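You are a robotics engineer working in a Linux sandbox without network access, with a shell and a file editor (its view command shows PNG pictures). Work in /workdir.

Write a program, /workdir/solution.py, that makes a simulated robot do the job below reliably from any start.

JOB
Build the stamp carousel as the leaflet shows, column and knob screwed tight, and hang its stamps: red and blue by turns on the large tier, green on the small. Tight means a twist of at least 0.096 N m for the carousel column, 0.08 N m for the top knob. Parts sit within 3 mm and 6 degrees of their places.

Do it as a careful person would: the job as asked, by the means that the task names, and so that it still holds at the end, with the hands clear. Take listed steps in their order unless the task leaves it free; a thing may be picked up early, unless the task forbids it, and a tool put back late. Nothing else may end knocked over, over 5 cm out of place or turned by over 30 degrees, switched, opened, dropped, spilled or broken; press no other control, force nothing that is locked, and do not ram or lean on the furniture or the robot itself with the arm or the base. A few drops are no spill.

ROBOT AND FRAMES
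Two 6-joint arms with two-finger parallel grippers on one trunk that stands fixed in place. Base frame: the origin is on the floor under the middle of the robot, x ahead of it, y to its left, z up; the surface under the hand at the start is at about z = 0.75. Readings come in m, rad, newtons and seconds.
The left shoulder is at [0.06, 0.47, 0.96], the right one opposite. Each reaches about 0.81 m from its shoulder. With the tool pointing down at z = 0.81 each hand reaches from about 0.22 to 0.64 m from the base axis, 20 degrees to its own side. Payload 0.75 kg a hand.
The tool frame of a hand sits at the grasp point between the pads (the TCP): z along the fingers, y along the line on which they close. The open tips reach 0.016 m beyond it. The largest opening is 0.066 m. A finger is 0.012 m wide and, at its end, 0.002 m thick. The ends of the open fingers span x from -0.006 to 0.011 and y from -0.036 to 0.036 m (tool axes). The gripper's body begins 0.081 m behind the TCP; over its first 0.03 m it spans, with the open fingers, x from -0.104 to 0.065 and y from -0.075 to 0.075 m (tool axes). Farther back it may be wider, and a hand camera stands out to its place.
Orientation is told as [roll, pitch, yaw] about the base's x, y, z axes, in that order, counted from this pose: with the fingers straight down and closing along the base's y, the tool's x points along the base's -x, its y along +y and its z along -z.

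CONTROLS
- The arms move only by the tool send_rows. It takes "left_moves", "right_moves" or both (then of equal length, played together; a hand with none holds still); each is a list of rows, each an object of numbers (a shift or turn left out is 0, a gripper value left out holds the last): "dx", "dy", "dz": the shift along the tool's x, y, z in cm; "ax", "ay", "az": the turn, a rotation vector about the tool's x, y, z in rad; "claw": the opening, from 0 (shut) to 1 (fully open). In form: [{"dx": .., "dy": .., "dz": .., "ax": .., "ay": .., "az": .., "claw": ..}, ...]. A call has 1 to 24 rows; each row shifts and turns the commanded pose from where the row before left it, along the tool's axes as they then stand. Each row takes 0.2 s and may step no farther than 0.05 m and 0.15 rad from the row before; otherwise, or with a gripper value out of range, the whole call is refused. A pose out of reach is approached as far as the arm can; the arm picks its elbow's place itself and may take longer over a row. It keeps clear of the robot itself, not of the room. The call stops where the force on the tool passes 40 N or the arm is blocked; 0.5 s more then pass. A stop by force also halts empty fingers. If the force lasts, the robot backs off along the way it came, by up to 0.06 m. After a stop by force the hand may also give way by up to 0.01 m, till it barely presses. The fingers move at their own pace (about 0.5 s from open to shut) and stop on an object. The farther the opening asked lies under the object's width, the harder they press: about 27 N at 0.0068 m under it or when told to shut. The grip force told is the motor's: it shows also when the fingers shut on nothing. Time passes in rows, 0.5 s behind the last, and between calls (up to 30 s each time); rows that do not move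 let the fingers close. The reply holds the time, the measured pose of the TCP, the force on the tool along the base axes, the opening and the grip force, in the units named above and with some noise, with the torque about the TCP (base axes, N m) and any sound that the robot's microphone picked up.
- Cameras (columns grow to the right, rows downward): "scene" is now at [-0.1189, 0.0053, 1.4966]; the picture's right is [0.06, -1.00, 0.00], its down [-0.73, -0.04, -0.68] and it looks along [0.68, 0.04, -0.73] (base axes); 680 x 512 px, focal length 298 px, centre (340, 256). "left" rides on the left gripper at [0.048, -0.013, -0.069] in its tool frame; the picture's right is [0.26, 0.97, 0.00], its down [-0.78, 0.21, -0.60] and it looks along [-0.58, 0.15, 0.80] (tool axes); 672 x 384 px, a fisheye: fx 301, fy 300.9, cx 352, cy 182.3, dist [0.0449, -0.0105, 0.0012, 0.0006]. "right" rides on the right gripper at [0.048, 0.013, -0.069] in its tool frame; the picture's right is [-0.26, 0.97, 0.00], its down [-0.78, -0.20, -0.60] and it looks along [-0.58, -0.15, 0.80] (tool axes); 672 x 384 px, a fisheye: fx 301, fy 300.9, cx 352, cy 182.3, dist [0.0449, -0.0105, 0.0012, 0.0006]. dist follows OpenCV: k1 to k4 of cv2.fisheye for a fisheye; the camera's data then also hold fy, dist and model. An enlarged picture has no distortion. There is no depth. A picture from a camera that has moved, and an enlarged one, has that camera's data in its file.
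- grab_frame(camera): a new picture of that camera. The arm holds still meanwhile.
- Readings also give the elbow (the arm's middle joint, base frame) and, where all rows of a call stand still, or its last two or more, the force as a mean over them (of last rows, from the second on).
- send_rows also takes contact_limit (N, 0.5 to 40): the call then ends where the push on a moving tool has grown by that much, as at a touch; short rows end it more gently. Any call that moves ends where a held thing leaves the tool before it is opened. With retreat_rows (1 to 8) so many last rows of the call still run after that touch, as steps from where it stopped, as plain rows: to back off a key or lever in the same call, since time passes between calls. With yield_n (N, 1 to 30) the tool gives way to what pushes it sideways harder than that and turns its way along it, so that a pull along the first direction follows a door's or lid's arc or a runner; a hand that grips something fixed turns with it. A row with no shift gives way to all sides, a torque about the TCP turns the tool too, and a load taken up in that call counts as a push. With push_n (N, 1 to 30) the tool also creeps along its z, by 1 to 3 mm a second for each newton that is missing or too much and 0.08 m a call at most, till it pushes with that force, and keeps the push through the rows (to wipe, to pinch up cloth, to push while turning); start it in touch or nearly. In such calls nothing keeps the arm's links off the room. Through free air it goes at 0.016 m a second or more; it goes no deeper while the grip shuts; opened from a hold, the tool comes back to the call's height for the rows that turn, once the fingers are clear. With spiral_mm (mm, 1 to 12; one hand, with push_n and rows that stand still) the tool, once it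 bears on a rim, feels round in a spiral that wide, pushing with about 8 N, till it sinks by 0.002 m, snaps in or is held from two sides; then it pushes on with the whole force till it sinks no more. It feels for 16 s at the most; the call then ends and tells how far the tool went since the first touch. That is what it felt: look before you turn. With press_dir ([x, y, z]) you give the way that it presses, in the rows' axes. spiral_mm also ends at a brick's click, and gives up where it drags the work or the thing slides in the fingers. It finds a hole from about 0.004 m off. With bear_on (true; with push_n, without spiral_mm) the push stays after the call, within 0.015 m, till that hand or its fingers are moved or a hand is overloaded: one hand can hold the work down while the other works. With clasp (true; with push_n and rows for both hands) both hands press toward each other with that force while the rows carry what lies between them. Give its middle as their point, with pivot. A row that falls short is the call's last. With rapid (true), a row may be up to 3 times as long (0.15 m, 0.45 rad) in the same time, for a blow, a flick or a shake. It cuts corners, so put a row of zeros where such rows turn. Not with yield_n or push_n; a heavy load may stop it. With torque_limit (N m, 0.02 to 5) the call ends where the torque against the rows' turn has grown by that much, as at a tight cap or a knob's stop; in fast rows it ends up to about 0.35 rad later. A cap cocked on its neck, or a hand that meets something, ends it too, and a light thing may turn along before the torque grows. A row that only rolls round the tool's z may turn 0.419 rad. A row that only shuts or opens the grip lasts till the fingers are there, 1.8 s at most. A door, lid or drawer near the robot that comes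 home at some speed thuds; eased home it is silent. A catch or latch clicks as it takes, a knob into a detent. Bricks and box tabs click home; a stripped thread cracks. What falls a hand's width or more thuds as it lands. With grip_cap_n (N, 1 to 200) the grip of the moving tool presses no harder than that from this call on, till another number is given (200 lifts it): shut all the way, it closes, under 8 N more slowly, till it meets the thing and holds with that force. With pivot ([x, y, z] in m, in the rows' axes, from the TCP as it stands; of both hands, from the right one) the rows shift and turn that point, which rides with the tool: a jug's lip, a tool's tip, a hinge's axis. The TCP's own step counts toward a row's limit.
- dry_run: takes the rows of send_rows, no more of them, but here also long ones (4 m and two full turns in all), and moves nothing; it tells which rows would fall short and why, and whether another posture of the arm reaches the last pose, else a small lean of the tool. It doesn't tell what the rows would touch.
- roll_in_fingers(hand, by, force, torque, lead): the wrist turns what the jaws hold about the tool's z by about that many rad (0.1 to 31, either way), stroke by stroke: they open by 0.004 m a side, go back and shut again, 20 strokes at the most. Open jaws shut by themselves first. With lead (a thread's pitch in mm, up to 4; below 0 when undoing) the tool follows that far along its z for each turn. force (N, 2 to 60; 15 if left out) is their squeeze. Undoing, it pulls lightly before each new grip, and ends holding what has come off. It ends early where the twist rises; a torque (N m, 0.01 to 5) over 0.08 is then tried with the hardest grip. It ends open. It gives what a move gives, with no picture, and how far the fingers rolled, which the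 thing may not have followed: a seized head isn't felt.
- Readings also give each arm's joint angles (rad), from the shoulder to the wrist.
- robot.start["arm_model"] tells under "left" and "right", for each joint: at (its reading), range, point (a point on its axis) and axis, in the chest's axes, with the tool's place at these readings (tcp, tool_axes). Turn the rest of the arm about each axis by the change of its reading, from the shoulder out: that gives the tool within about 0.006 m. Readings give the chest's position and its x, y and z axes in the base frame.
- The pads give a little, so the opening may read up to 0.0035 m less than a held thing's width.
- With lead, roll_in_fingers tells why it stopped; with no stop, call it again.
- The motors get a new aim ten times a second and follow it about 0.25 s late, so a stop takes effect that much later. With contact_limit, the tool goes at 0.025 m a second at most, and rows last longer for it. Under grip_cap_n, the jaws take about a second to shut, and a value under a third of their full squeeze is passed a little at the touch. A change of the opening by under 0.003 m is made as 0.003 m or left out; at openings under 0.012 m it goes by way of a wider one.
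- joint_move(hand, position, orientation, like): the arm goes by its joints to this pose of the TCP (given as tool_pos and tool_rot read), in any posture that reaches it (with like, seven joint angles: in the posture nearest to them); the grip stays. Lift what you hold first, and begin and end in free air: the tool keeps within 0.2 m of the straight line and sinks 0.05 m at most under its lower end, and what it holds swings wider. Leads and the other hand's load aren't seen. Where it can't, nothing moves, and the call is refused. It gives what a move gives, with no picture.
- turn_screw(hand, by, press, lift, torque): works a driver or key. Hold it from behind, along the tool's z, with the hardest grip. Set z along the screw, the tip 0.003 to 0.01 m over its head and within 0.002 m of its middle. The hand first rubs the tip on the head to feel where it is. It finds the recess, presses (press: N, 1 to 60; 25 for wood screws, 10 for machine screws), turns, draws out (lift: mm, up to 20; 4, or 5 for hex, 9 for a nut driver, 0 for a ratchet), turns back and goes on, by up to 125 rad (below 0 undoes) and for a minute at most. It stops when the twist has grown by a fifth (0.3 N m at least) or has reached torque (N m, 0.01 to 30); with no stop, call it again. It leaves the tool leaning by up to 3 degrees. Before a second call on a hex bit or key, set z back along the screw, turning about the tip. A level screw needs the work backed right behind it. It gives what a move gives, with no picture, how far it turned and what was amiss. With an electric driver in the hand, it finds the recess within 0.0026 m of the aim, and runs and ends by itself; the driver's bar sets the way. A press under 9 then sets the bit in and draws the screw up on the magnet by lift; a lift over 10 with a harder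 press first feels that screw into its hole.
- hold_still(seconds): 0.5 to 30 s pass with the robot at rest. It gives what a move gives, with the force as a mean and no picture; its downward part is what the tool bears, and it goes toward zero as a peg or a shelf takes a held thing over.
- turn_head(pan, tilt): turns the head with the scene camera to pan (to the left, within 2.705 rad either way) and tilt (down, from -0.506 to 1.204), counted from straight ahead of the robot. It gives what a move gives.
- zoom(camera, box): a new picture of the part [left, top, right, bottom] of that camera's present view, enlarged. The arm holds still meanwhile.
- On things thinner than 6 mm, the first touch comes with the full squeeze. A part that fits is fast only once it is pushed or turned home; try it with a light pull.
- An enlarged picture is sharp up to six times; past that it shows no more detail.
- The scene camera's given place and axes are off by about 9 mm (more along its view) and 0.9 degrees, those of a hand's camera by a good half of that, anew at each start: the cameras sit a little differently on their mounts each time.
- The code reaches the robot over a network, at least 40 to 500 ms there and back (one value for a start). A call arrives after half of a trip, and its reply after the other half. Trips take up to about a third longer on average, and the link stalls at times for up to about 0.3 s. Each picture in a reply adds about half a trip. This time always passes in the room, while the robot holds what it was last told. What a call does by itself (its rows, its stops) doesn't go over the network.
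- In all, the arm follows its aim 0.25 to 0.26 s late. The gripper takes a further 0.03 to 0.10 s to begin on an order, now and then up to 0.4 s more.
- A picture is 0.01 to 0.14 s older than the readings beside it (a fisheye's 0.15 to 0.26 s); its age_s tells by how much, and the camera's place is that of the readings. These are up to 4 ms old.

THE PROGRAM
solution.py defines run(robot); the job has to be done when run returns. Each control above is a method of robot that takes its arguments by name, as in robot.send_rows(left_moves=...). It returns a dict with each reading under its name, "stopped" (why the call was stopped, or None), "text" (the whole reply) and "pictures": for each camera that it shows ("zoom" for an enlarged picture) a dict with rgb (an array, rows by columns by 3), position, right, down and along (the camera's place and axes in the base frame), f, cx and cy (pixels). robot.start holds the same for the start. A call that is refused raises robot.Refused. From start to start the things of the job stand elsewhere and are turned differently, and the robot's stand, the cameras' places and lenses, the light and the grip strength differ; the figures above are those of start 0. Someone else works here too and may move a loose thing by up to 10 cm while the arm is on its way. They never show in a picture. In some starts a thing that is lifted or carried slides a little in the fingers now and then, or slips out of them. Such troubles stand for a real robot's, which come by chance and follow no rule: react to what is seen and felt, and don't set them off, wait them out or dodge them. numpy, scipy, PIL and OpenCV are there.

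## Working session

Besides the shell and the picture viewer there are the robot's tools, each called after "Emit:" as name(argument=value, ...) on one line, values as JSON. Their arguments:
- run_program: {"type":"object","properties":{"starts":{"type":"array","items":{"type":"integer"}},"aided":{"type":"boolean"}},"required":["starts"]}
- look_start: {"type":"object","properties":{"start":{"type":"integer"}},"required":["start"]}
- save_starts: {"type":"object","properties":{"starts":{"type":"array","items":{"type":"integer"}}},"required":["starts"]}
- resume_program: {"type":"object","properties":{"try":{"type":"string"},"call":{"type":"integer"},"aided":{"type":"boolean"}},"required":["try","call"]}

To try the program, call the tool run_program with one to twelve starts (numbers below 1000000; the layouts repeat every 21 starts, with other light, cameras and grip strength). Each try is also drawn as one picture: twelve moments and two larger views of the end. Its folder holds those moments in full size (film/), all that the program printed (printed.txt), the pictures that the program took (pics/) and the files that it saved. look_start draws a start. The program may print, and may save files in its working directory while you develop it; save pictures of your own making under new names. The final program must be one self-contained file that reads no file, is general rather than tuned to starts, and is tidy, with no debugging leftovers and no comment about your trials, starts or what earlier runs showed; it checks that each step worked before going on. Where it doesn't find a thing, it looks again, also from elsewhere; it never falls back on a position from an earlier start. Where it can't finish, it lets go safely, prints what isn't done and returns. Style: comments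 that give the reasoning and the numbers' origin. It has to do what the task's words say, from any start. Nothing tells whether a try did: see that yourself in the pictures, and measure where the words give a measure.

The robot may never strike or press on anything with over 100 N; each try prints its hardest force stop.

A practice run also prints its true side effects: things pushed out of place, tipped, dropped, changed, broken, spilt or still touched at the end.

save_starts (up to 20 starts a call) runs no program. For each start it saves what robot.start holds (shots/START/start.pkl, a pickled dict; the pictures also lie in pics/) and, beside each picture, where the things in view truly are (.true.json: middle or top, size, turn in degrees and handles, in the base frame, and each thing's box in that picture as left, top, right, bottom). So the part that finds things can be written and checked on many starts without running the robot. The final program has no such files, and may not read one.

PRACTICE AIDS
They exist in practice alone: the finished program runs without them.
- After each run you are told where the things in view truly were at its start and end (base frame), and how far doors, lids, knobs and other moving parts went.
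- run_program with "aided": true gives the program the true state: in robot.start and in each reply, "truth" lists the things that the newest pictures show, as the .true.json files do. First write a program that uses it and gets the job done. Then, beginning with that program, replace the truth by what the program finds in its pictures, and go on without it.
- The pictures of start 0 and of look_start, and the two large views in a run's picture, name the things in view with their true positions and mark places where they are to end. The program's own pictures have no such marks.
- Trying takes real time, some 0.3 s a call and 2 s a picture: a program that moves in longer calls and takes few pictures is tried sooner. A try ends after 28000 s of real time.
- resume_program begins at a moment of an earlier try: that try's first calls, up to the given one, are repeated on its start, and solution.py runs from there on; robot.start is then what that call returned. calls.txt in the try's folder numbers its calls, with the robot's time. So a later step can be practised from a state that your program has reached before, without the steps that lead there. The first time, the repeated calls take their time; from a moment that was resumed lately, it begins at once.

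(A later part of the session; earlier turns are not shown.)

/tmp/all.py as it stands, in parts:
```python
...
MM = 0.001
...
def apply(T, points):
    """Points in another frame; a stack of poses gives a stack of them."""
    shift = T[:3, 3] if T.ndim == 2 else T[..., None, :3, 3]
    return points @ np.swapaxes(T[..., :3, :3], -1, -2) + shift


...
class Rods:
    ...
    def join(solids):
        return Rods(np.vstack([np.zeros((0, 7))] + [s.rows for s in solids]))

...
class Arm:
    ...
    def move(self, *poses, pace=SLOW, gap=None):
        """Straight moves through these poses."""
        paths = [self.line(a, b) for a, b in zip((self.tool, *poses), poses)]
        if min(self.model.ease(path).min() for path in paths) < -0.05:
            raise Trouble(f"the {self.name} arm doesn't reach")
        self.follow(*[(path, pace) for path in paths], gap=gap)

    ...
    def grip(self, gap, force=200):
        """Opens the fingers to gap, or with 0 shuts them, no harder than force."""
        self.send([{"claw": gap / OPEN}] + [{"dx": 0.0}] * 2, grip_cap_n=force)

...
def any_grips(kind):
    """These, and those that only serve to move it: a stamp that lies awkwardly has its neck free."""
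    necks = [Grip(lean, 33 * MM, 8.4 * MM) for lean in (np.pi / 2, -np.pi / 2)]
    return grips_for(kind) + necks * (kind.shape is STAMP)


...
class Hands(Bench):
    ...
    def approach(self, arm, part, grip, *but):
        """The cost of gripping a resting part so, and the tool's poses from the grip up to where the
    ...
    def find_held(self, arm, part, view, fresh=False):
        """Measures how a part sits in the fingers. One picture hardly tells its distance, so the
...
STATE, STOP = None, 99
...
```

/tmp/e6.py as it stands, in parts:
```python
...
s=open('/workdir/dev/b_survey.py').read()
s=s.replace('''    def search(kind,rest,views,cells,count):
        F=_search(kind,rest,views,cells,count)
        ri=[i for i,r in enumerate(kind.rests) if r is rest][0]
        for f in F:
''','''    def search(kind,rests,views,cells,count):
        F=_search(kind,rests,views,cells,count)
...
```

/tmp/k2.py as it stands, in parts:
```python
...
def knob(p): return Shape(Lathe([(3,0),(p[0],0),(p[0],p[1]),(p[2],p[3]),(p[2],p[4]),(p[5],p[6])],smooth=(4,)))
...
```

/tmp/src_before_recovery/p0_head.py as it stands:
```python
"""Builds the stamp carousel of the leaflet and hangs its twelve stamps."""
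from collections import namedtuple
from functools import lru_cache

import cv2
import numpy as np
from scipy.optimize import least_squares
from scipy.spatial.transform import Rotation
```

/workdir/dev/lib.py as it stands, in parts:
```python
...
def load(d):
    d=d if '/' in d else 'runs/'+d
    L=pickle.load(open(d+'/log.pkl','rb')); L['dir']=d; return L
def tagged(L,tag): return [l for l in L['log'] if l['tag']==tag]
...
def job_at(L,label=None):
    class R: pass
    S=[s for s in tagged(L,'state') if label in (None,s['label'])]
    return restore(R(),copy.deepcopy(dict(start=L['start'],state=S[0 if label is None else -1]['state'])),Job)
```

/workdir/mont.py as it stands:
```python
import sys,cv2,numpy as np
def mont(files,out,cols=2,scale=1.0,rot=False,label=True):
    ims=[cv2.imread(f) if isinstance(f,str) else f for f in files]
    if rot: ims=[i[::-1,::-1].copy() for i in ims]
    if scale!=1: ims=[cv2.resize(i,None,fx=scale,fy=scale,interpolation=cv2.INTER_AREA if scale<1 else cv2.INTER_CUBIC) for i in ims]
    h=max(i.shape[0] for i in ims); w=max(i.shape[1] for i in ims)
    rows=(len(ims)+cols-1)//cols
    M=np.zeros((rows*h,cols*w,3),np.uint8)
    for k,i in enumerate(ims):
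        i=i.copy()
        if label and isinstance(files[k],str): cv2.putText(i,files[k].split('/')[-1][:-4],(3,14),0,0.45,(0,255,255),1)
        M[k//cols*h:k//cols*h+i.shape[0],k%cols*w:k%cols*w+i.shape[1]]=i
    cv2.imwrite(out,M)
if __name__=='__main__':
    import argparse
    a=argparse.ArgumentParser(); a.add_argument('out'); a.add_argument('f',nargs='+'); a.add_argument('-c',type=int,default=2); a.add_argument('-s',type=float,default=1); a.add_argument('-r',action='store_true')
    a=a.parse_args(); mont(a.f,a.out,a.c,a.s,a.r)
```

View /workdir/runs/019_start12/film.png

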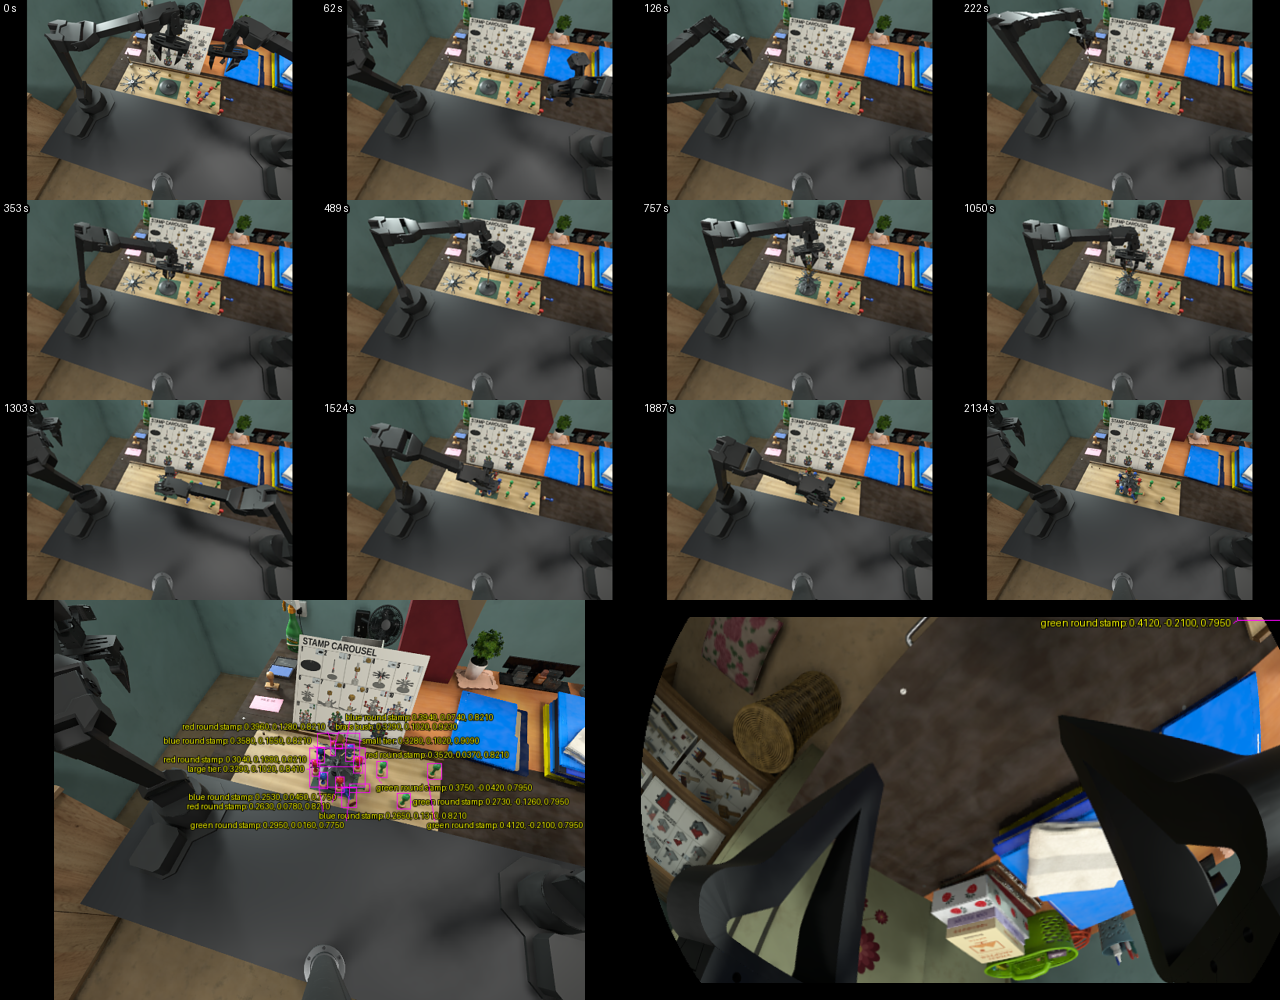

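```bash
cd /workdir
cat > /tmp/k9.py <<'E'
exec(open('/workdir/dev/lib.py').read())
L=load('019_start9')
for label in ('stock49','step6'):
    b=job_at(L,label); knob=[p for p in b.loose if p.kind.name=='knob'][0]
    others=[p for p in b.loose if p is not knob]
    for W in (14,10,6):
        WIDE=W*MM
        for but in ([],others):
            r=[(a.name[0],round(np.degrees(g.lean)),round(b.approach(a,knob,g,*but)[0],1)) for g in any_grips(knob.kind) for a in b.arms]
            print(label,W,len(but),[x for x in r if x[2]<np.inf])
print(b.arms[0].chain.lengths, apply(b.base,b.arms[0].chain.shoulder), apply(b.base,b.arms[1].chain.shoulder))
E
python3 /tmp/k9.py; cat dev/plan_drop.py; cat dev/fake.py
```

```text
stock49 14 0 []
stock49 14 18 [('r', -35, np.float64(2.9)), ('r', 36, np.float64(2.0)), ('l', 42, np.float64(2.2)), ('r', 42, np.float64(1.8))]
stock49 10 0 []
stock49 10 18 [('r', -35, np.float64(2.6)), ('r', 36, np.float64(1.9)), ('l', 42, np.float64(2.1)), ('r', 42, np.float64(1.7))]
stock49 6 0 []
stock49 6 18 [('r', -35, np.float64(2.4)), ('r', 36, np.float64(1.8)), ('l', 42, np.float64(2.0)), ('r', 42, np.float64(1.6))]
step6 14 0 []
step6 14 12 []
step6 10 0 []
step6 10 12 []
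step6 6 0 []
step6 6 12 []
[0.31 0.3  0.2 ] [-0.37  0.41  0.21] [-0.37 -0.53  0.21]
"""stand-in: one step with its part dropped at random. plan_drop.py seed0 seed1 [kind]"""
__name__='x'; exec(open('/workdir/dev/plan_all.py').read())
def staged(n,level,rng):
    F,b=layout(n)
    for st in STACK[:min(level,7)]:
        p=[p for p in b.loose if p.kind is st.kind][0]; p.pose=pose(turn(rng.uniform(0,6.3)*EZ)); b.stack_up(p,st.seat); p.slack=False
    for k in ([RED]*4+[BLUE]*4+[GREEN]*4)[:max(level-7,0)]:
        p=[p for p in b.loose if p.kind is k][0]; t=b.tier_for(k); f=b.free_forks(k)[0]; b.loose.remove(p); p.pose=fork_at(t,f*t.kind.shape.period); t.stamps[f]=p
    return F,b
def case(seed,want=None):
    rng=np.random.default_rng(seed); n=rng.choice([0,2,3,5,7,9,12,14,16,19])
    levels={'column':[0],'bush':[1,5],'sleeve':[3],'knob':[6],'stamp':[7,10,14,18],'tier':[2,4]}
    level=rng.choice(levels[want or rng.choice(['column','bush','sleeve','knob','knob','stamp','stamp','stamp','tier'])])
    F,b=staged(n,level,rng); kind=STACK[level].kind if level<7 else ([RED]*4+[BLUE]*4+[GREEN]*4)[level-7]
    own=[p for p in b.loose if p.kind is kind]; p=own[0]
    if kind.hue or kind.shape is BUSH:   # the others of its kind count as used up elsewhere
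        for q in own[1:]: q.kind=KINDS['knob'] if kind.shape is BUSH else [k for k in (RED,BLUE,GREEN) if k is not kind][0]
    for _ in range(3000):
        ri=rng.integers(len(kind.rests)); ri=1 if kind.hue or kind.shape in(COLUMN,SLEEVE) else ri
        c=(p.middle*rng.uniform(.4,1)+rng.normal(0,.035,3))*[1,1,0]; c[2]=ground(c)
        T=pose(turn(rng.uniform(0,6.3)*EZ),c)@kind.rests[ri]; P=apply(T,kind.shape.corners)
        if b.room(P,b.obstacles(p)).min()>.001 and np.ptp(ground(P))==0 and P[:,0].min()>-.18: break
    else: return None
    p.pose=T; return F,b,f'{seed} lay{n} lv{level} {kind.name} r{ri} {(p.middle*1e3).round()}'
for seed in range(*map(int,sys.argv[1:3])):
    c=case(seed,*sys.argv[3:])
    if not c: continue
    F,b,text=c; LOG.clear(); t0=time.time()
    try: b.step(); res='ok'
    except Trouble as e: res=f'TROUBLE {e} '+str([x.split(', in ')[1] for x in traceback.format_exc().split('\n') if ', in ' in x][2:])
    s=''
    for l in LOG:
        if l['tag']=='plan': s+=' '+(f"{l['arm'][0]}{np.degrees(np.arctan2(-l['hold'][0,2],-l['hold'][2,2])):.0f}({l['cost']:.1f})" if l['arm'] else 'NONE')
        if l['tag']=='say' and l['text'].startswith('reloc'): w=l['text'].split(); s+=f" [{w[1]} {l['text'].split('tilt ')[1].split(' cost')[0].replace('with ','').replace('lean ','').replace('eft','').replace('ight','')}]"
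    print(text,s,res,f'cpu {time.time()-t0:.0f}',flush=True)
"""kinematic stand-in: rows are followed exactly, pictures are blank. exec after lib.py"""
class Fake:
    Refused=RuntimeError
    def __init__(s,start,replies=None):
        s.start=start; s.t=0; s.calls=0; s.T={}; s.gap={}; s.width=lambda name:0; s.floor=lambda name,T:T
        for k,n in enumerate(('left','right')):
            r=replies[k] if replies else start
            s.T[n]=pose(Rotation.from_euler('xyz',r[n+'_tool_rot']).as_matrix()@TOOL_DOWN,r[n+'_tool_pos']); s.gap[n]=r[n+'_finger_gap']
    def reply(s,**more):
        s.calls+=1; r=dict(t=s.t,stopped=None,text='',pictures={})
        for n,T in s.T.items():
            r.update({n+'_tool_pos':T[:3,3].copy(),n+'_tool_rot':Rotation.from_matrix(T[:3,:3]@TOOL_DOWN).as_euler('xyz'),n+'_finger_gap':s.gap[n],n+'_joint angles':[0]*7,n+'_force':[0,0,0],n+'_ft_torque':[0,0,0],n+'_grip_force':0})
        r.update(more); return r
    def send_rows(s,left_moves=None,right_moves=None,**kw):
        for n,rows in (('left',left_moves),('right',right_moves)):
            assert rows is None or 1<=len(rows)<=24
            for r in rows or []:
                d=np.array([r.get(k,0) for k in('dx','dy','dz')])/100; a=np.array([r.get(k,0) for k in('ax','ay','az')])
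                assert np.isfinite(d).all() and norm(d)<=.05 and (norm(a)<=.15 or (norm(a[:2])==0 and norm(a)<=.419)),r
                s.T[n]=s.T[n]@pose(turn(a),d); s.t+=.2
                if 'claw' in r: assert 0<=r['claw']<=1; s.gap[n]=max(r['claw']*OPEN,s.width(n) if r['claw']==0 else 0)
        s.t+=.8; return s.reply()
    def joint_move(s,hand,position,orientation,like=None):
        s.T[hand]=pose(Rotation.from_euler('xyz',orientation).as_matrix()@TOOL_DOWN,position); s.t+=2; return s.reply()
    def hold_still(s,seconds): s.t+=seconds; return s.reply()
def blind():
    global peek,show
    Arm.look=lambda arm: View(arm.lens,arm.model.camera(arm.q))
    Hands.find_resting=Hands.find_held=Builder.sight_stack=lambda *a,**k:None
    peek=show=lambda *a,**k:None
```

```bash
cd /workdir && for s in 0 4 6 10 2 3 14 16 13 19; do echo "== $s"; python3 - <<E
exec(open('/workdir/dev/lib.py').read())
L=load('019_start$s')
c=[s['call'] for s in tagged(L,'state') if s['label']=='step19'][0]
out=[]
for l in L['log']:
    if l['call']>=c and l['tag']=='say' and not l['text'].startswith('out'): out.append(l['text'].replace('pushed small tier ',''))
    if l['call']>=c and l['tag']=='state': out.append(l['label'][:5])
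print(' | '.join(out))
print('out:',[l['text'][4:] for l in tagged(L,'say') if l['text'].startswith('out ')])
E
done
```

```text
== 0
step1 | by 0.78 of 0.78 with right cost 0.59 | step1 | stock
out: ['1.0', '0.3', '-0.4', '0.6', '1.5', '-0.5', '2.1', '0.2', '-0.2', '-0.2', '0.2', '1.2', '0.2']
== 4
step1 | by 0.50 of 0.50 with left cost 0.49 | step1 | stock
out: ['0.1', '-0.3', '-0.3', '0.2', '-0.0', '0.1', '-0.5', '-0.3', '-0.3', '0.2', '0.6']
== 6
step1 | by 0.66 of 0.66 with right cost 0.54 | step1 | stock
out: ['-0.1', '0.5', '-0.0', '0.7', '-1.3', '0.1', '-0.3', '-0.6', '1.8', '0.3', '0.3', '0.5']
== 10
step1 | by 0.26 of 0.26 with right cost 0.68 | step1 | stock
out: ['0.5', '0.7', '-0.5', '-0.8', '-0.6', '0.4', '-0.1', '0.5', '0.3', '-0.3', '0.4', '-0.3']
== 2
step1 | by -0.58 of -0.58 with right cost 0.66 | step1 | by -0.08 of -0.08 with right cost 0.66 | step1 | by -0.04 of -0.04 with right cost 0.66 | step1 | stock
out: ['-0.4', '-0.5', '-0.2', '-0.2', '-0.0', '-0.4', '0.2', '-0.1', '1.0', '0.5', '0.1', '-0.1']
== 3
step1 | by -0.55 of -0.55 with right cost 0.51 | step1 | by -0.06 of -0.06 with right cost 0.49 | step1 | stock
out: ['0.8', '-0.4', '0.3', '0.4', '1.3', '0.4', '0.1', '-0.3', '-0.1', '0.2', '0.2', '-0.1']
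== 14
step1 | by -0.62 of -0.62 with left cost 0.51 | step1 | by -0.08 of -0.08 with left cost 0.50 | step1 | by -0.07 of -0.07 with left cost 0.50 | step1 | by -0.06 of -0.06 with left cost 0.50 | step1 | by -0.06 of -0.06 with left cost 0.50 | step1 | by -0.06 of -0.06 with left cost 0.50 | step1
out: ['1.0', '-0.4', '-0.1', '0.0', '-0.4', '-1.1', '-0.5', '0.4', '-0.1', '-0.3', '-0.0', '-0.1']
== 16
step1 | by 0.50 of 0.50 with right cost 0.52 | step1 | stock
out: ['-0.7', '-0.7', '-0.0', '0.3', '-0.2', '-0.1', '-0.2', '-0.2', '0.1', '0.3', '-0.1', '0.2']
== 13
step1 | by -0.71 of -0.71 with right cost 0.47 | step1 | stock
out: ['-0.6', '0.1', '0.2', '0.1', '-0.2', '0.6', '-0.6', '0.8', '0.1', '0.3', '0.2', '0.4']
== 19
step1 | by -0.74 of -0.74 with right cost 0.45 | step1 | by -0.06 of -0.06 with right cost 0.42 | step1 | stock
out: ['-0.0', '-0.2', '-0.5', '-0.2', '0.8', '0.3', '-0.2', '-0.1', '-0.1', '0.3', '0.1', '0.3']
```

```bash
cd /workdir && ls && wc -l src/*
```

```text
build.py
dev
mont.py
pics
runs
shots
show_truth.py
solution.py
src
start0
     9 src/p0_head.py
   187 src/p1_geometry.py
   191 src/p2_shapes.py
   132 src/p3_kinematics.py
   241 src/p4_vision.py
   109 src/p5_parts.py
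   185 src/p6_arm.py
   290 src/p7_bench.py
   327 src/p8_handling.py
   313 src/p9_job.py
   212 src/p9b_stamps.py
   241 src/p9c_job.py
    66 src/z_dev.py
  2503 total
```

```bash
cd /workdir && cat src/p0_head.py src/p1_geometry.py src/p2_shapes.py
```

```text
"""Builds the stamp carousel of the leaflet and hangs its twelve stamps."""
from collections import namedtuple
from contextlib import suppress
from functools import lru_cache

import cv2
import numpy as np
from scipy.optimize import least_squares
from scipy.spatial.transform import Rotation
# --------------------------------------------------------------------------------------
# Geometry. A pose is a 4 x 4 matrix. The world frame is the board's: origin on its top in
# the middle of the mat, x away from the robot, z up. Lengths are in metres.
# --------------------------------------------------------------------------------------
MM = 0.001
EX, EY, EZ = np.eye(3)
TOOL_DOWN = np.diag([-1.0, 1.0, -1.0])      # the tool's axes at roll = pitch = yaw = 0


def norm(v):
    return np.linalg.norm(v, axis=-1)


def unit(v):
    return v / (norm(v)[..., None] + 1e-12)


def wrap(angle, period=2 * np.pi):
    return (angle + period / 2) % period - period / 2


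def turn(rotvec):
    return Rotation.from_rotvec(rotvec).as_matrix()


def rotvec(R):
    return Rotation.from_matrix(R).as_rotvec()


def pose(R=None, t=(0, 0, 0)):
    R = np.eye(3) if R is None else R
    T = np.zeros(np.broadcast_shapes(R.shape[:-2], np.shape(t)[:-1]) + (4, 4))
    T[..., :3, :3], T[..., :3, 3], T[..., 3, 3] = R, t, 1
    return T


def inv(T):
    return np.linalg.inv(T)


def apply(T, points):
    """Points in another frame; a stack of poses gives a stack of them."""
    shift = T[:3, 3] if T.ndim == 2 else T[..., None, :3, 3]
    return points @ np.swapaxes(T[..., :3, :3], -1, -2) + shift


def shifted(T, by):
    return pose(T[..., :3, :3], T[..., :3, 3] + by)


def moved(T, twist, pivot=None):
    """T turned by twist[3:] about a point (its own origin by default), shifted by twist[:3]."""
    pivot = T[:3, 3] if pivot is None else pivot
    R = turn(twist[3:])
    return pose(R @ T[:3, :3], R @ (T[:3, 3] - pivot) + pivot + twist[:3])


def twist_between(A, B):
    return np.r_[B[:3, 3] - A[:3, 3], rotvec(B[:3, :3] @ A[:3, :3].T)]


def blend(A, B, share):
    return moved(A, share * twist_between(A, B))


def heading(angle):
    return np.array([np.cos(angle), np.sin(angle), 0.0])


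def bearing(v):
    return np.arctan2(v[1], v[0])


def tool_axes(yaw, lean):
    """Fingers down, then leant so that they point toward yaw. They close level, and with
    lean > 0 the hand camera is on the underside."""
    return turn(yaw * EZ) @ turn(-lean * EY) @ TOOL_DOWN


def swing(a, b):
    """The shortest rotation vector that takes the unit vector a to b."""
    axis = np.cross(a, b)
    return unit(axis) * np.arctan2(norm(axis), a @ b)


def spread(shifts=(), turns=()):
    """The freedoms of a fit: one column for each, as long as its standard deviation."""
    columns = [np.r_[s, 0, 0, 0] for s in shifts] + [np.r_[0, 0, 0, t] for t in turns]
    return np.array(columns, float).T


def line(a, b, step):
    """Points on a straight edge and their directions, as rows of six numbers."""
    a, b = np.array(a, float), np.array(b, float)
    n = max(1, int(round(norm(b - a) / step)))
    share = (np.arange(n) + 0.5)[:, None] / n
    return np.hstack([a + share * (b - a), np.tile(unit(b - a), (n, 1))])


def circle(radius, z, step):
    n = max(8, int(2 * np.pi * radius / step))
    a = (np.arange(n) + 0.5) * 2 * np.pi / n
    c, s = np.cos(a), np.sin(a)
    return np.stack([radius * c, radius * s, 0 * a + z, -s, c, 0 * a], axis=1)


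def carry(T, edges):
    """Rows of points and directions in another frame."""
    return np.hstack([apply(T, edges[:, :3]), edges[:, 3:6] @ T[:3, :3].T])


def box_distance(points, box):
    """From each point to a box given by two corners; below zero inside."""
    beyond = np.maximum(box[0] - points, points - box[1])
    return norm(np.maximum(beyond, 0)) + np.minimum(beyond.max(-1), 0)


def box_points(low, high, step):
    """Points on the faces of a box."""
    ticks = [np.linspace(a, b, int(np.ceil((b - a) / step)) + 1) for a, b in zip(low, high)]
    points = np.stack(np.meshgrid(*ticks), axis=-1).reshape(-1, 3)
    return points[((points == low) | (points == high)).any(1)]


class Rods:
    """A solid as a union of cylinders, for what it hides and for keeping clear of it."""

    def __init__(self, rows):
        rows = np.array(rows, float).reshape(-1, 7)         # one end, the other end, radius
        self.rows = rows
        self.start, self.radius = rows[:, :3], rows[:, 6]
        self.length = norm(rows[:, 3:6] - self.start)
        self.axis = unit(rows[:, 3:6] - self.start)

    @staticmethod
    def join(solids):
        return Rods(np.vstack([np.zeros((0, 7))] + [s.rows for s in solids]))

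    def at(self, T):
        return Rods(np.c_[apply(T, self.start), apply(T, self.rows[:, 3:6]), self.radius])

    def near(self, points, within):
        """Those cylinders that may come that close to the box round these points."""
        points = points.reshape(-1, 3)
        middles = self.start + self.axis * self.length[:, None] / 2
        gaps = box_distance(middles, (np.nanmin(points, 0), np.nanmax(points, 0)))
        return Rods(self.rows[gaps < self.length / 2 + self.radius + within])

    def corners(self, sides=8):
        """For each cylinder the corners of a prism in it."""
        across = unit(np.cross(self.axis, [0.36, 0.48, 0.8]))[:, None]
        angles = np.arange(sides)[:, None] * 2 * np.pi / sides
        ring = np.cos(angles) * across + np.sin(angles) * np.cross(self.axis[:, None], across)
        ring = ring * self.radius[:, None, None]
        return np.hstack([self.start[:, None] + ring, self.rows[:, None, 3:6] + ring])

    def spines(self, count):
        """For each cylinder so many points along its axis."""
        return np.linspace(self.start, self.rows[:, 3:6], count, axis=1)

    def _split(self, points):
        offset = points[..., None, :] - self.start
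        along = (offset * self.axis).sum(-1)
        return along, offset - along[..., None] * self.axis

    def distance(self, points):
        """From each point to the nearest cylinder; below zero inside."""
        if not len(self.rows):
            return np.ones(points.shape[:-1])
        along = points @ self.axis.T - (self.start * self.axis).sum(1)
        square = ((points ** 2).sum(-1)[..., None] - 2 * points @ self.start.T
                  + (self.start ** 2).sum(1))
        side = np.sqrt(np.maximum(square - along ** 2, 0)) - self.radius
        end = np.abs(along - self.length / 2) - self.length / 2
        outside = np.hypot(np.maximum(side, 0), np.maximum(end, 0))
        return (outside + np.minimum(np.maximum(side, end), 0)).min(-1)

    def hides(self, points, eye, margin):
        """Whether the line from each point to the eye meets a cylinder grown by margin."""
        z, across = self._split(points)
        eye_z, eye_across = self._split(eye)
        dz, step = eye_z - z + 1e-12, eye_across - across
        a, b = (-margin - z) / dz, (self.length + margin - z) / dz
        first, last = np.maximum(np.minimum(a, b), 0), np.minimum(np.maximum(a, b), 1)
        nearest = np.clip(-(across * step).sum(-1) / ((step ** 2).sum(-1) + 1e-12), first, last)
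        miss = norm(across + nearest[..., None] * step)
        return ((first < last) & (miss < self.radius + margin)).any(-1)


# --------------------------------------------------------------------------------------
# Shapes. Each tells the edges that an eye in its frame sees, as points with directions.
# All sizes are in mm and were measured in enlarged pictures of the kit and the hands.
# --------------------------------------------------------------------------------------
class Lathe:
    """A turned piece, from its profile of (radius, height), foot first."""

    def __init__(self, profile, bore=0.0, smooth=()):
        self.profile = np.array(profile, float) * MM
        self.bore = bore * MM                   # the radius of a hole that goes through
        self.smooth = smooth                    # corners that show only as an outline
        slabs = np.array([(0, 0, z0, 0, 0, z1, min(r0, r1), max(r0, r1)) for (r0, z0), (r1, z1)
                          in zip(self.profile, self.profile[1:]) if z1 > z0])
        self.core = Rods(slabs[:, :7])
        self.solid = Rods(np.delete(slabs, 6, axis=1))

    def outline(self, eye, step):
        foot, top = self.profile[[0, -1], 1]
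        corners = np.vstack([[0, foot], self.profile, [0, top]])
        normals = unit(np.diff(corners, axis=0)[:, ::-1] * [1, -1])
        out, side = np.hypot(eye[0], eye[1]) + 1e-9, bearing(eye)
        edges = []
        for i, (r, z) in enumerate(self.profile):
            rim = circle(r, z, step)
            ahead = rim[:, :2] @ eye[:2] / r - r
            lower, upper = (n[0] * ahead + n[1] * (eye[2] - z) > 0 for n in normals[i:i + 2])
            edges.append(rim[lower ^ upper if i in self.smooth else lower | upper])
        for (r0, z0), (r1, z1), (nr, nz) in zip(self.profile, self.profile[1:], normals[1:]):
            cos = (r0 + nz * (z0 - eye[2]) / nr) / out if nr > 0.05 else 2
            if abs(cos) < 1 and np.hypot(r1 - r0, z1 - z0) > step / 2:
                for way in (heading(side + np.arccos(cos)), heading(side - np.arccos(cos))):
                    edges.append(line(r0 * way + z0 * EZ, r1 * way + z1 * EZ, step))
        if self.bore and not foot < eye[2] < top:
            edges.append(circle(self.bore, top if eye[2] > top else foot, step))
        return np.vstack(edges)


class Prism:
    """A polygon, counter-clockwise, drawn up from z = 0."""

    def __init__(self, polygon, height, core, solid):
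        self.corners = np.c_[polygon, np.zeros(len(polygon))] * MM
        self.height = height * MM
        self.core, self.solid = Rods(np.array(core) * MM), Rods(np.array(solid) * MM)
        self.sides = np.roll(self.corners, -1, axis=0) - self.corners
        self.run = np.r_[0, np.cumsum(norm(self.sides))]

    def outline(self, eye, step):
        along = np.arange(step / 2, self.run[-1], step)
        side = np.searchsorted(self.run, along) - 1
        ways = unit(self.sides)
        foot = np.c_[self.corners[side] + (along - self.run[side])[:, None] * ways[side], ways[side]]
        # A side face counts as seen when it is wide enough to tell its two edges apart.
        facing = (unit(eye - self.corners) * np.cross(ways, EZ)).sum(1)
        shows = facing * self.height > step / 4
        edges = [foot[shows[side] | (eye[2] < 0)],
                 (foot + np.r_[self.height * EZ, 0, 0, 0])[shows[side] | (eye[2] > 0)]]
        if self.height > 5 * MM:
            edges += [line(corner, corner + self.height * EZ, step)
                      for corner in self.corners[shows | np.roll(shows, 1)]]
        return np.vstack(edges)


class Lines:
    """Straight edges that always show."""
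    core = solid = Rods([])

    def __init__(self, ends):
        self.ends = np.array(ends, float) * MM

    def outline(self, eye, step):
        return np.vstack([line(a, b, step) for a, b in self.ends])


class Placed:
    """A shape at a pose, as a piece of a larger one."""

    def __init__(self, shape, T):
        self.shape, self.pose = shape, T
        self.core, self.solid = shape.core.at(T), shape.solid.at(T)

    def outline(self, eye, step):
        return carry(self.pose, self.shape.outline(apply(inv(self.pose), eye), step))


class Shape:
    """Pieces that hide one another. It looks the same after a turn by period about its z."""

    def __init__(self, *pieces, period=0.0):
        self.pieces, self.period = pieces, period
        self.core = Rods.join([piece.core for piece in pieces])
        self.solid = Rods.join([piece.solid for piece in pieces])
        ends = np.vstack([np.zeros((1, 3)), self.solid.start, self.solid.rows[:, 3:6]])
        self.height = ends[:, 2].max()
        self.radius = max([0, *(norm(self.solid.rows[:, 3:5]) + self.solid.radius)])

    @property
    def corners(self):
        """Points on its rims and edges."""
        return np.vstack([self.outline(eye, 2 * MM)[:, :3] for eye in (EX, -EX)])

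    def outline(self, eye, step):
        edges = np.vstack([piece.outline(eye, step) for piece in self.pieces])
        return edges[~self.core.hides(edges[:, :3], eye, -0.1 * MM)]


def tier_shape(forks, seat, disc, height):
    """A hub on a plate with forks; a stamp hangs in each at the radius seat."""
    side = [(np.sqrt(disc ** 2 - 36) - seat, 6), (-15, 6), (-9, 10.5), (17, 10.5), (17, 7.7),
            (12.2, 5.5), (-2.3, 5.5), (-5, 2.3)]
    fork = [(seat + x, -y, 0) for x, y in side] + [(seat + x, y, 0) for x, y in side[::-1]]
    fork.append(disc * heading(np.pi / forks))
    bars = [(disc, 0, 1.5, seat - 5, 0, 1.5, 6), (seat - 15, -8, 2, seat + 17, -8, 2, 2.7),
            (seat - 15, 8, 2, seat + 17, 8, 2, 2.7)]
    turns = [pose(turn(EZ * 2 * np.pi * k / forks)) for k in range(forks)]
    middle = [(0, 0, 0, 0, 0, 3, disc)]
    plate = Prism(np.vstack([apply(T, np.array(fork))[:, :2] for T in turns]), 3,
                  core=[(0, 0, 0, 0, 0, 3, disc - 1)],
                  solid=np.vstack([middle] + [Rods(bars).at(T).rows for T in turns]))
    hub = Lathe([(12, 3), (12, height - 1), (11, height)], bore=4.3, smooth=(1,))
    return Shape(plate, hub, period=2 * np.pi / forks)


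def board_shape():
    """The board with the rail along its back, the mat, and the carousel's base on the mat."""
    front, rail, back, half = -125, 147.8, 156, 345
    ends = [[(x, -half, z), (x, half, z)]
            for x, z in ((front, 0), (rail, 0), (rail, 14.5), (back, 14.5))]
    ends += [[(front, y, 0), (rail, y, 0)] for y in (-half, half)]
    mat = [(75, 75, 1), (-75, 75, 1), (-75, -75, 1), (75, -75, 1)]
    return Shape(Lines(ends + list(zip(mat, mat[1:] + mat[:1]))),
                 Lathe([(62, 4.4), (61.3, 9.9), (46, 15.9)]))


def finger_shape(gap):
    """The edges of both fingers that the hand camera sees against the room (tool frame)."""
    edges = np.array([[(7.3, -0.2, 16), (13.2, 3.2, -15)], [(-2.5, -0.3, 16), (-20.6, 4.9, -35)],
                      [(7.4, 1.4, 16), (12.7, 14.3, -12)], [(7.3, -0.2, 16), (-2.5, -0.3, 16)]])
    edges[..., 1] += gap / MM / 2
    return Shape(Lines(np.vstack([edges, edges * [1, -1, 1]])))


BOARD = board_shape()
BASE = Shape(Lathe([(62, 4.4), (61.3, 9.9), (46, 15.9), (17.7, 20), (14.6, 26.6), (3.9, 27),
                    (3.9, 33), (2.9, 35)], smooth=(3, 6)))
HEXAGON = Prism([12.7 * heading(k * np.pi / 3)[:2] for k in range(6)], 31,
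                core=[(0, 0, 0, 0, 0, 31, 11)], solid=[(0, 0, -1, 0, 0, 32, 12.7)])
COLUMN = Shape(Placed(HEXAGON, pose(t=MM * EZ)),
               Lathe([(4, 33), (4, 140.3), (2.9, 140.8), (2.9, 147.3), (1.8, 149)], smooth=(2, 3)),
               period=np.pi / 3)
BUSH = Shape(Lathe([(9.7, 0), (9.7, 10)], bore=4.25))
SLEEVE = Shape(Lathe([(8, 0), (8, 50)], bore=4.3))
KNOB = Shape(Lathe([(3, 0), (8.1, 0), (8.1, 5.5), (14.8, 9.3), (14.8, 17.7), (13, 22)], smooth=(4,)))
STAMP = Shape(Lathe([(12.6, 1.4), (12.6, 13.3), (7.1, 13.3), (7.1, 14.5), (4.2, 19.4), (4.2, 47.9),
                     (10.6, 47.9), (10.6, 59.2), (9.9, 61.2), (6.8, 65.1), (2, 65.5)],
                    smooth=(3, 4, 7, 8, 9, 10)))
LARGE_TIER = tier_shape(forks=8, seat=70, disc=33, height=19)
SMALL_TIER = tier_shape(forks=4, seat=44, disc=21, height=17)

# A finger's cross-sections from its tip back: z, least and most x, and inner and outer y
# counted from the gap's edge.
FINGER = np.array([(16, -3, 8, 0, 2), (-20, -16, 15, 3.5, 18), (-45, -25, 28, 4, 28),
                   (-81, -35, 28, 6, 28)]) * MM


def finger_corners(gap, sections=FINGER):
    """The corners of the two fingers in the tool frame: finger, section, corner, xyz."""
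    z, x0, x1, y0, y1 = sections.T
    corners = np.array([(x0, y0, z), (x1, y0, z), (x1, y1, z), (x0, y1, z)]).transpose(2, 0, 1)
    corners = corners + gap / 2 * EY
    return np.array([corners, corners * [1, -1, 1]])


class Fingers:
    """The fingers of a hand at a pose, for what they hide from its camera."""
    LEVELS = np.r_[16.5:-30:-1, -30:-66:-3] * MM

    def __init__(self, tool, gap):
        self.inward, self.gap = inv(tool), gap
        self.sections = [np.interp(-self.LEVELS, -FINGER[:, 0], column) for column in FINGER.T[1:]]

    def hides(self, points, eye, margin):
        points, eye = apply(self.inward, points), apply(self.inward, eye)
        share = (self.LEVELS - eye[2]) / (points[:, 2:] - eye[2] + 1e-12)
        x, y = (eye[k] + share * (points[:, k, None] - eye[k]) for k in (0, 1))
        y = np.abs(y) - self.gap / 2
        x0, x1, y0, y1 = self.sections
        return ((share > 0) & (share < 1) & (x > x0 - margin) & (x < x1 + margin)
                & (y > y0 - margin) & (y < y1 + margin)).any(1)
```

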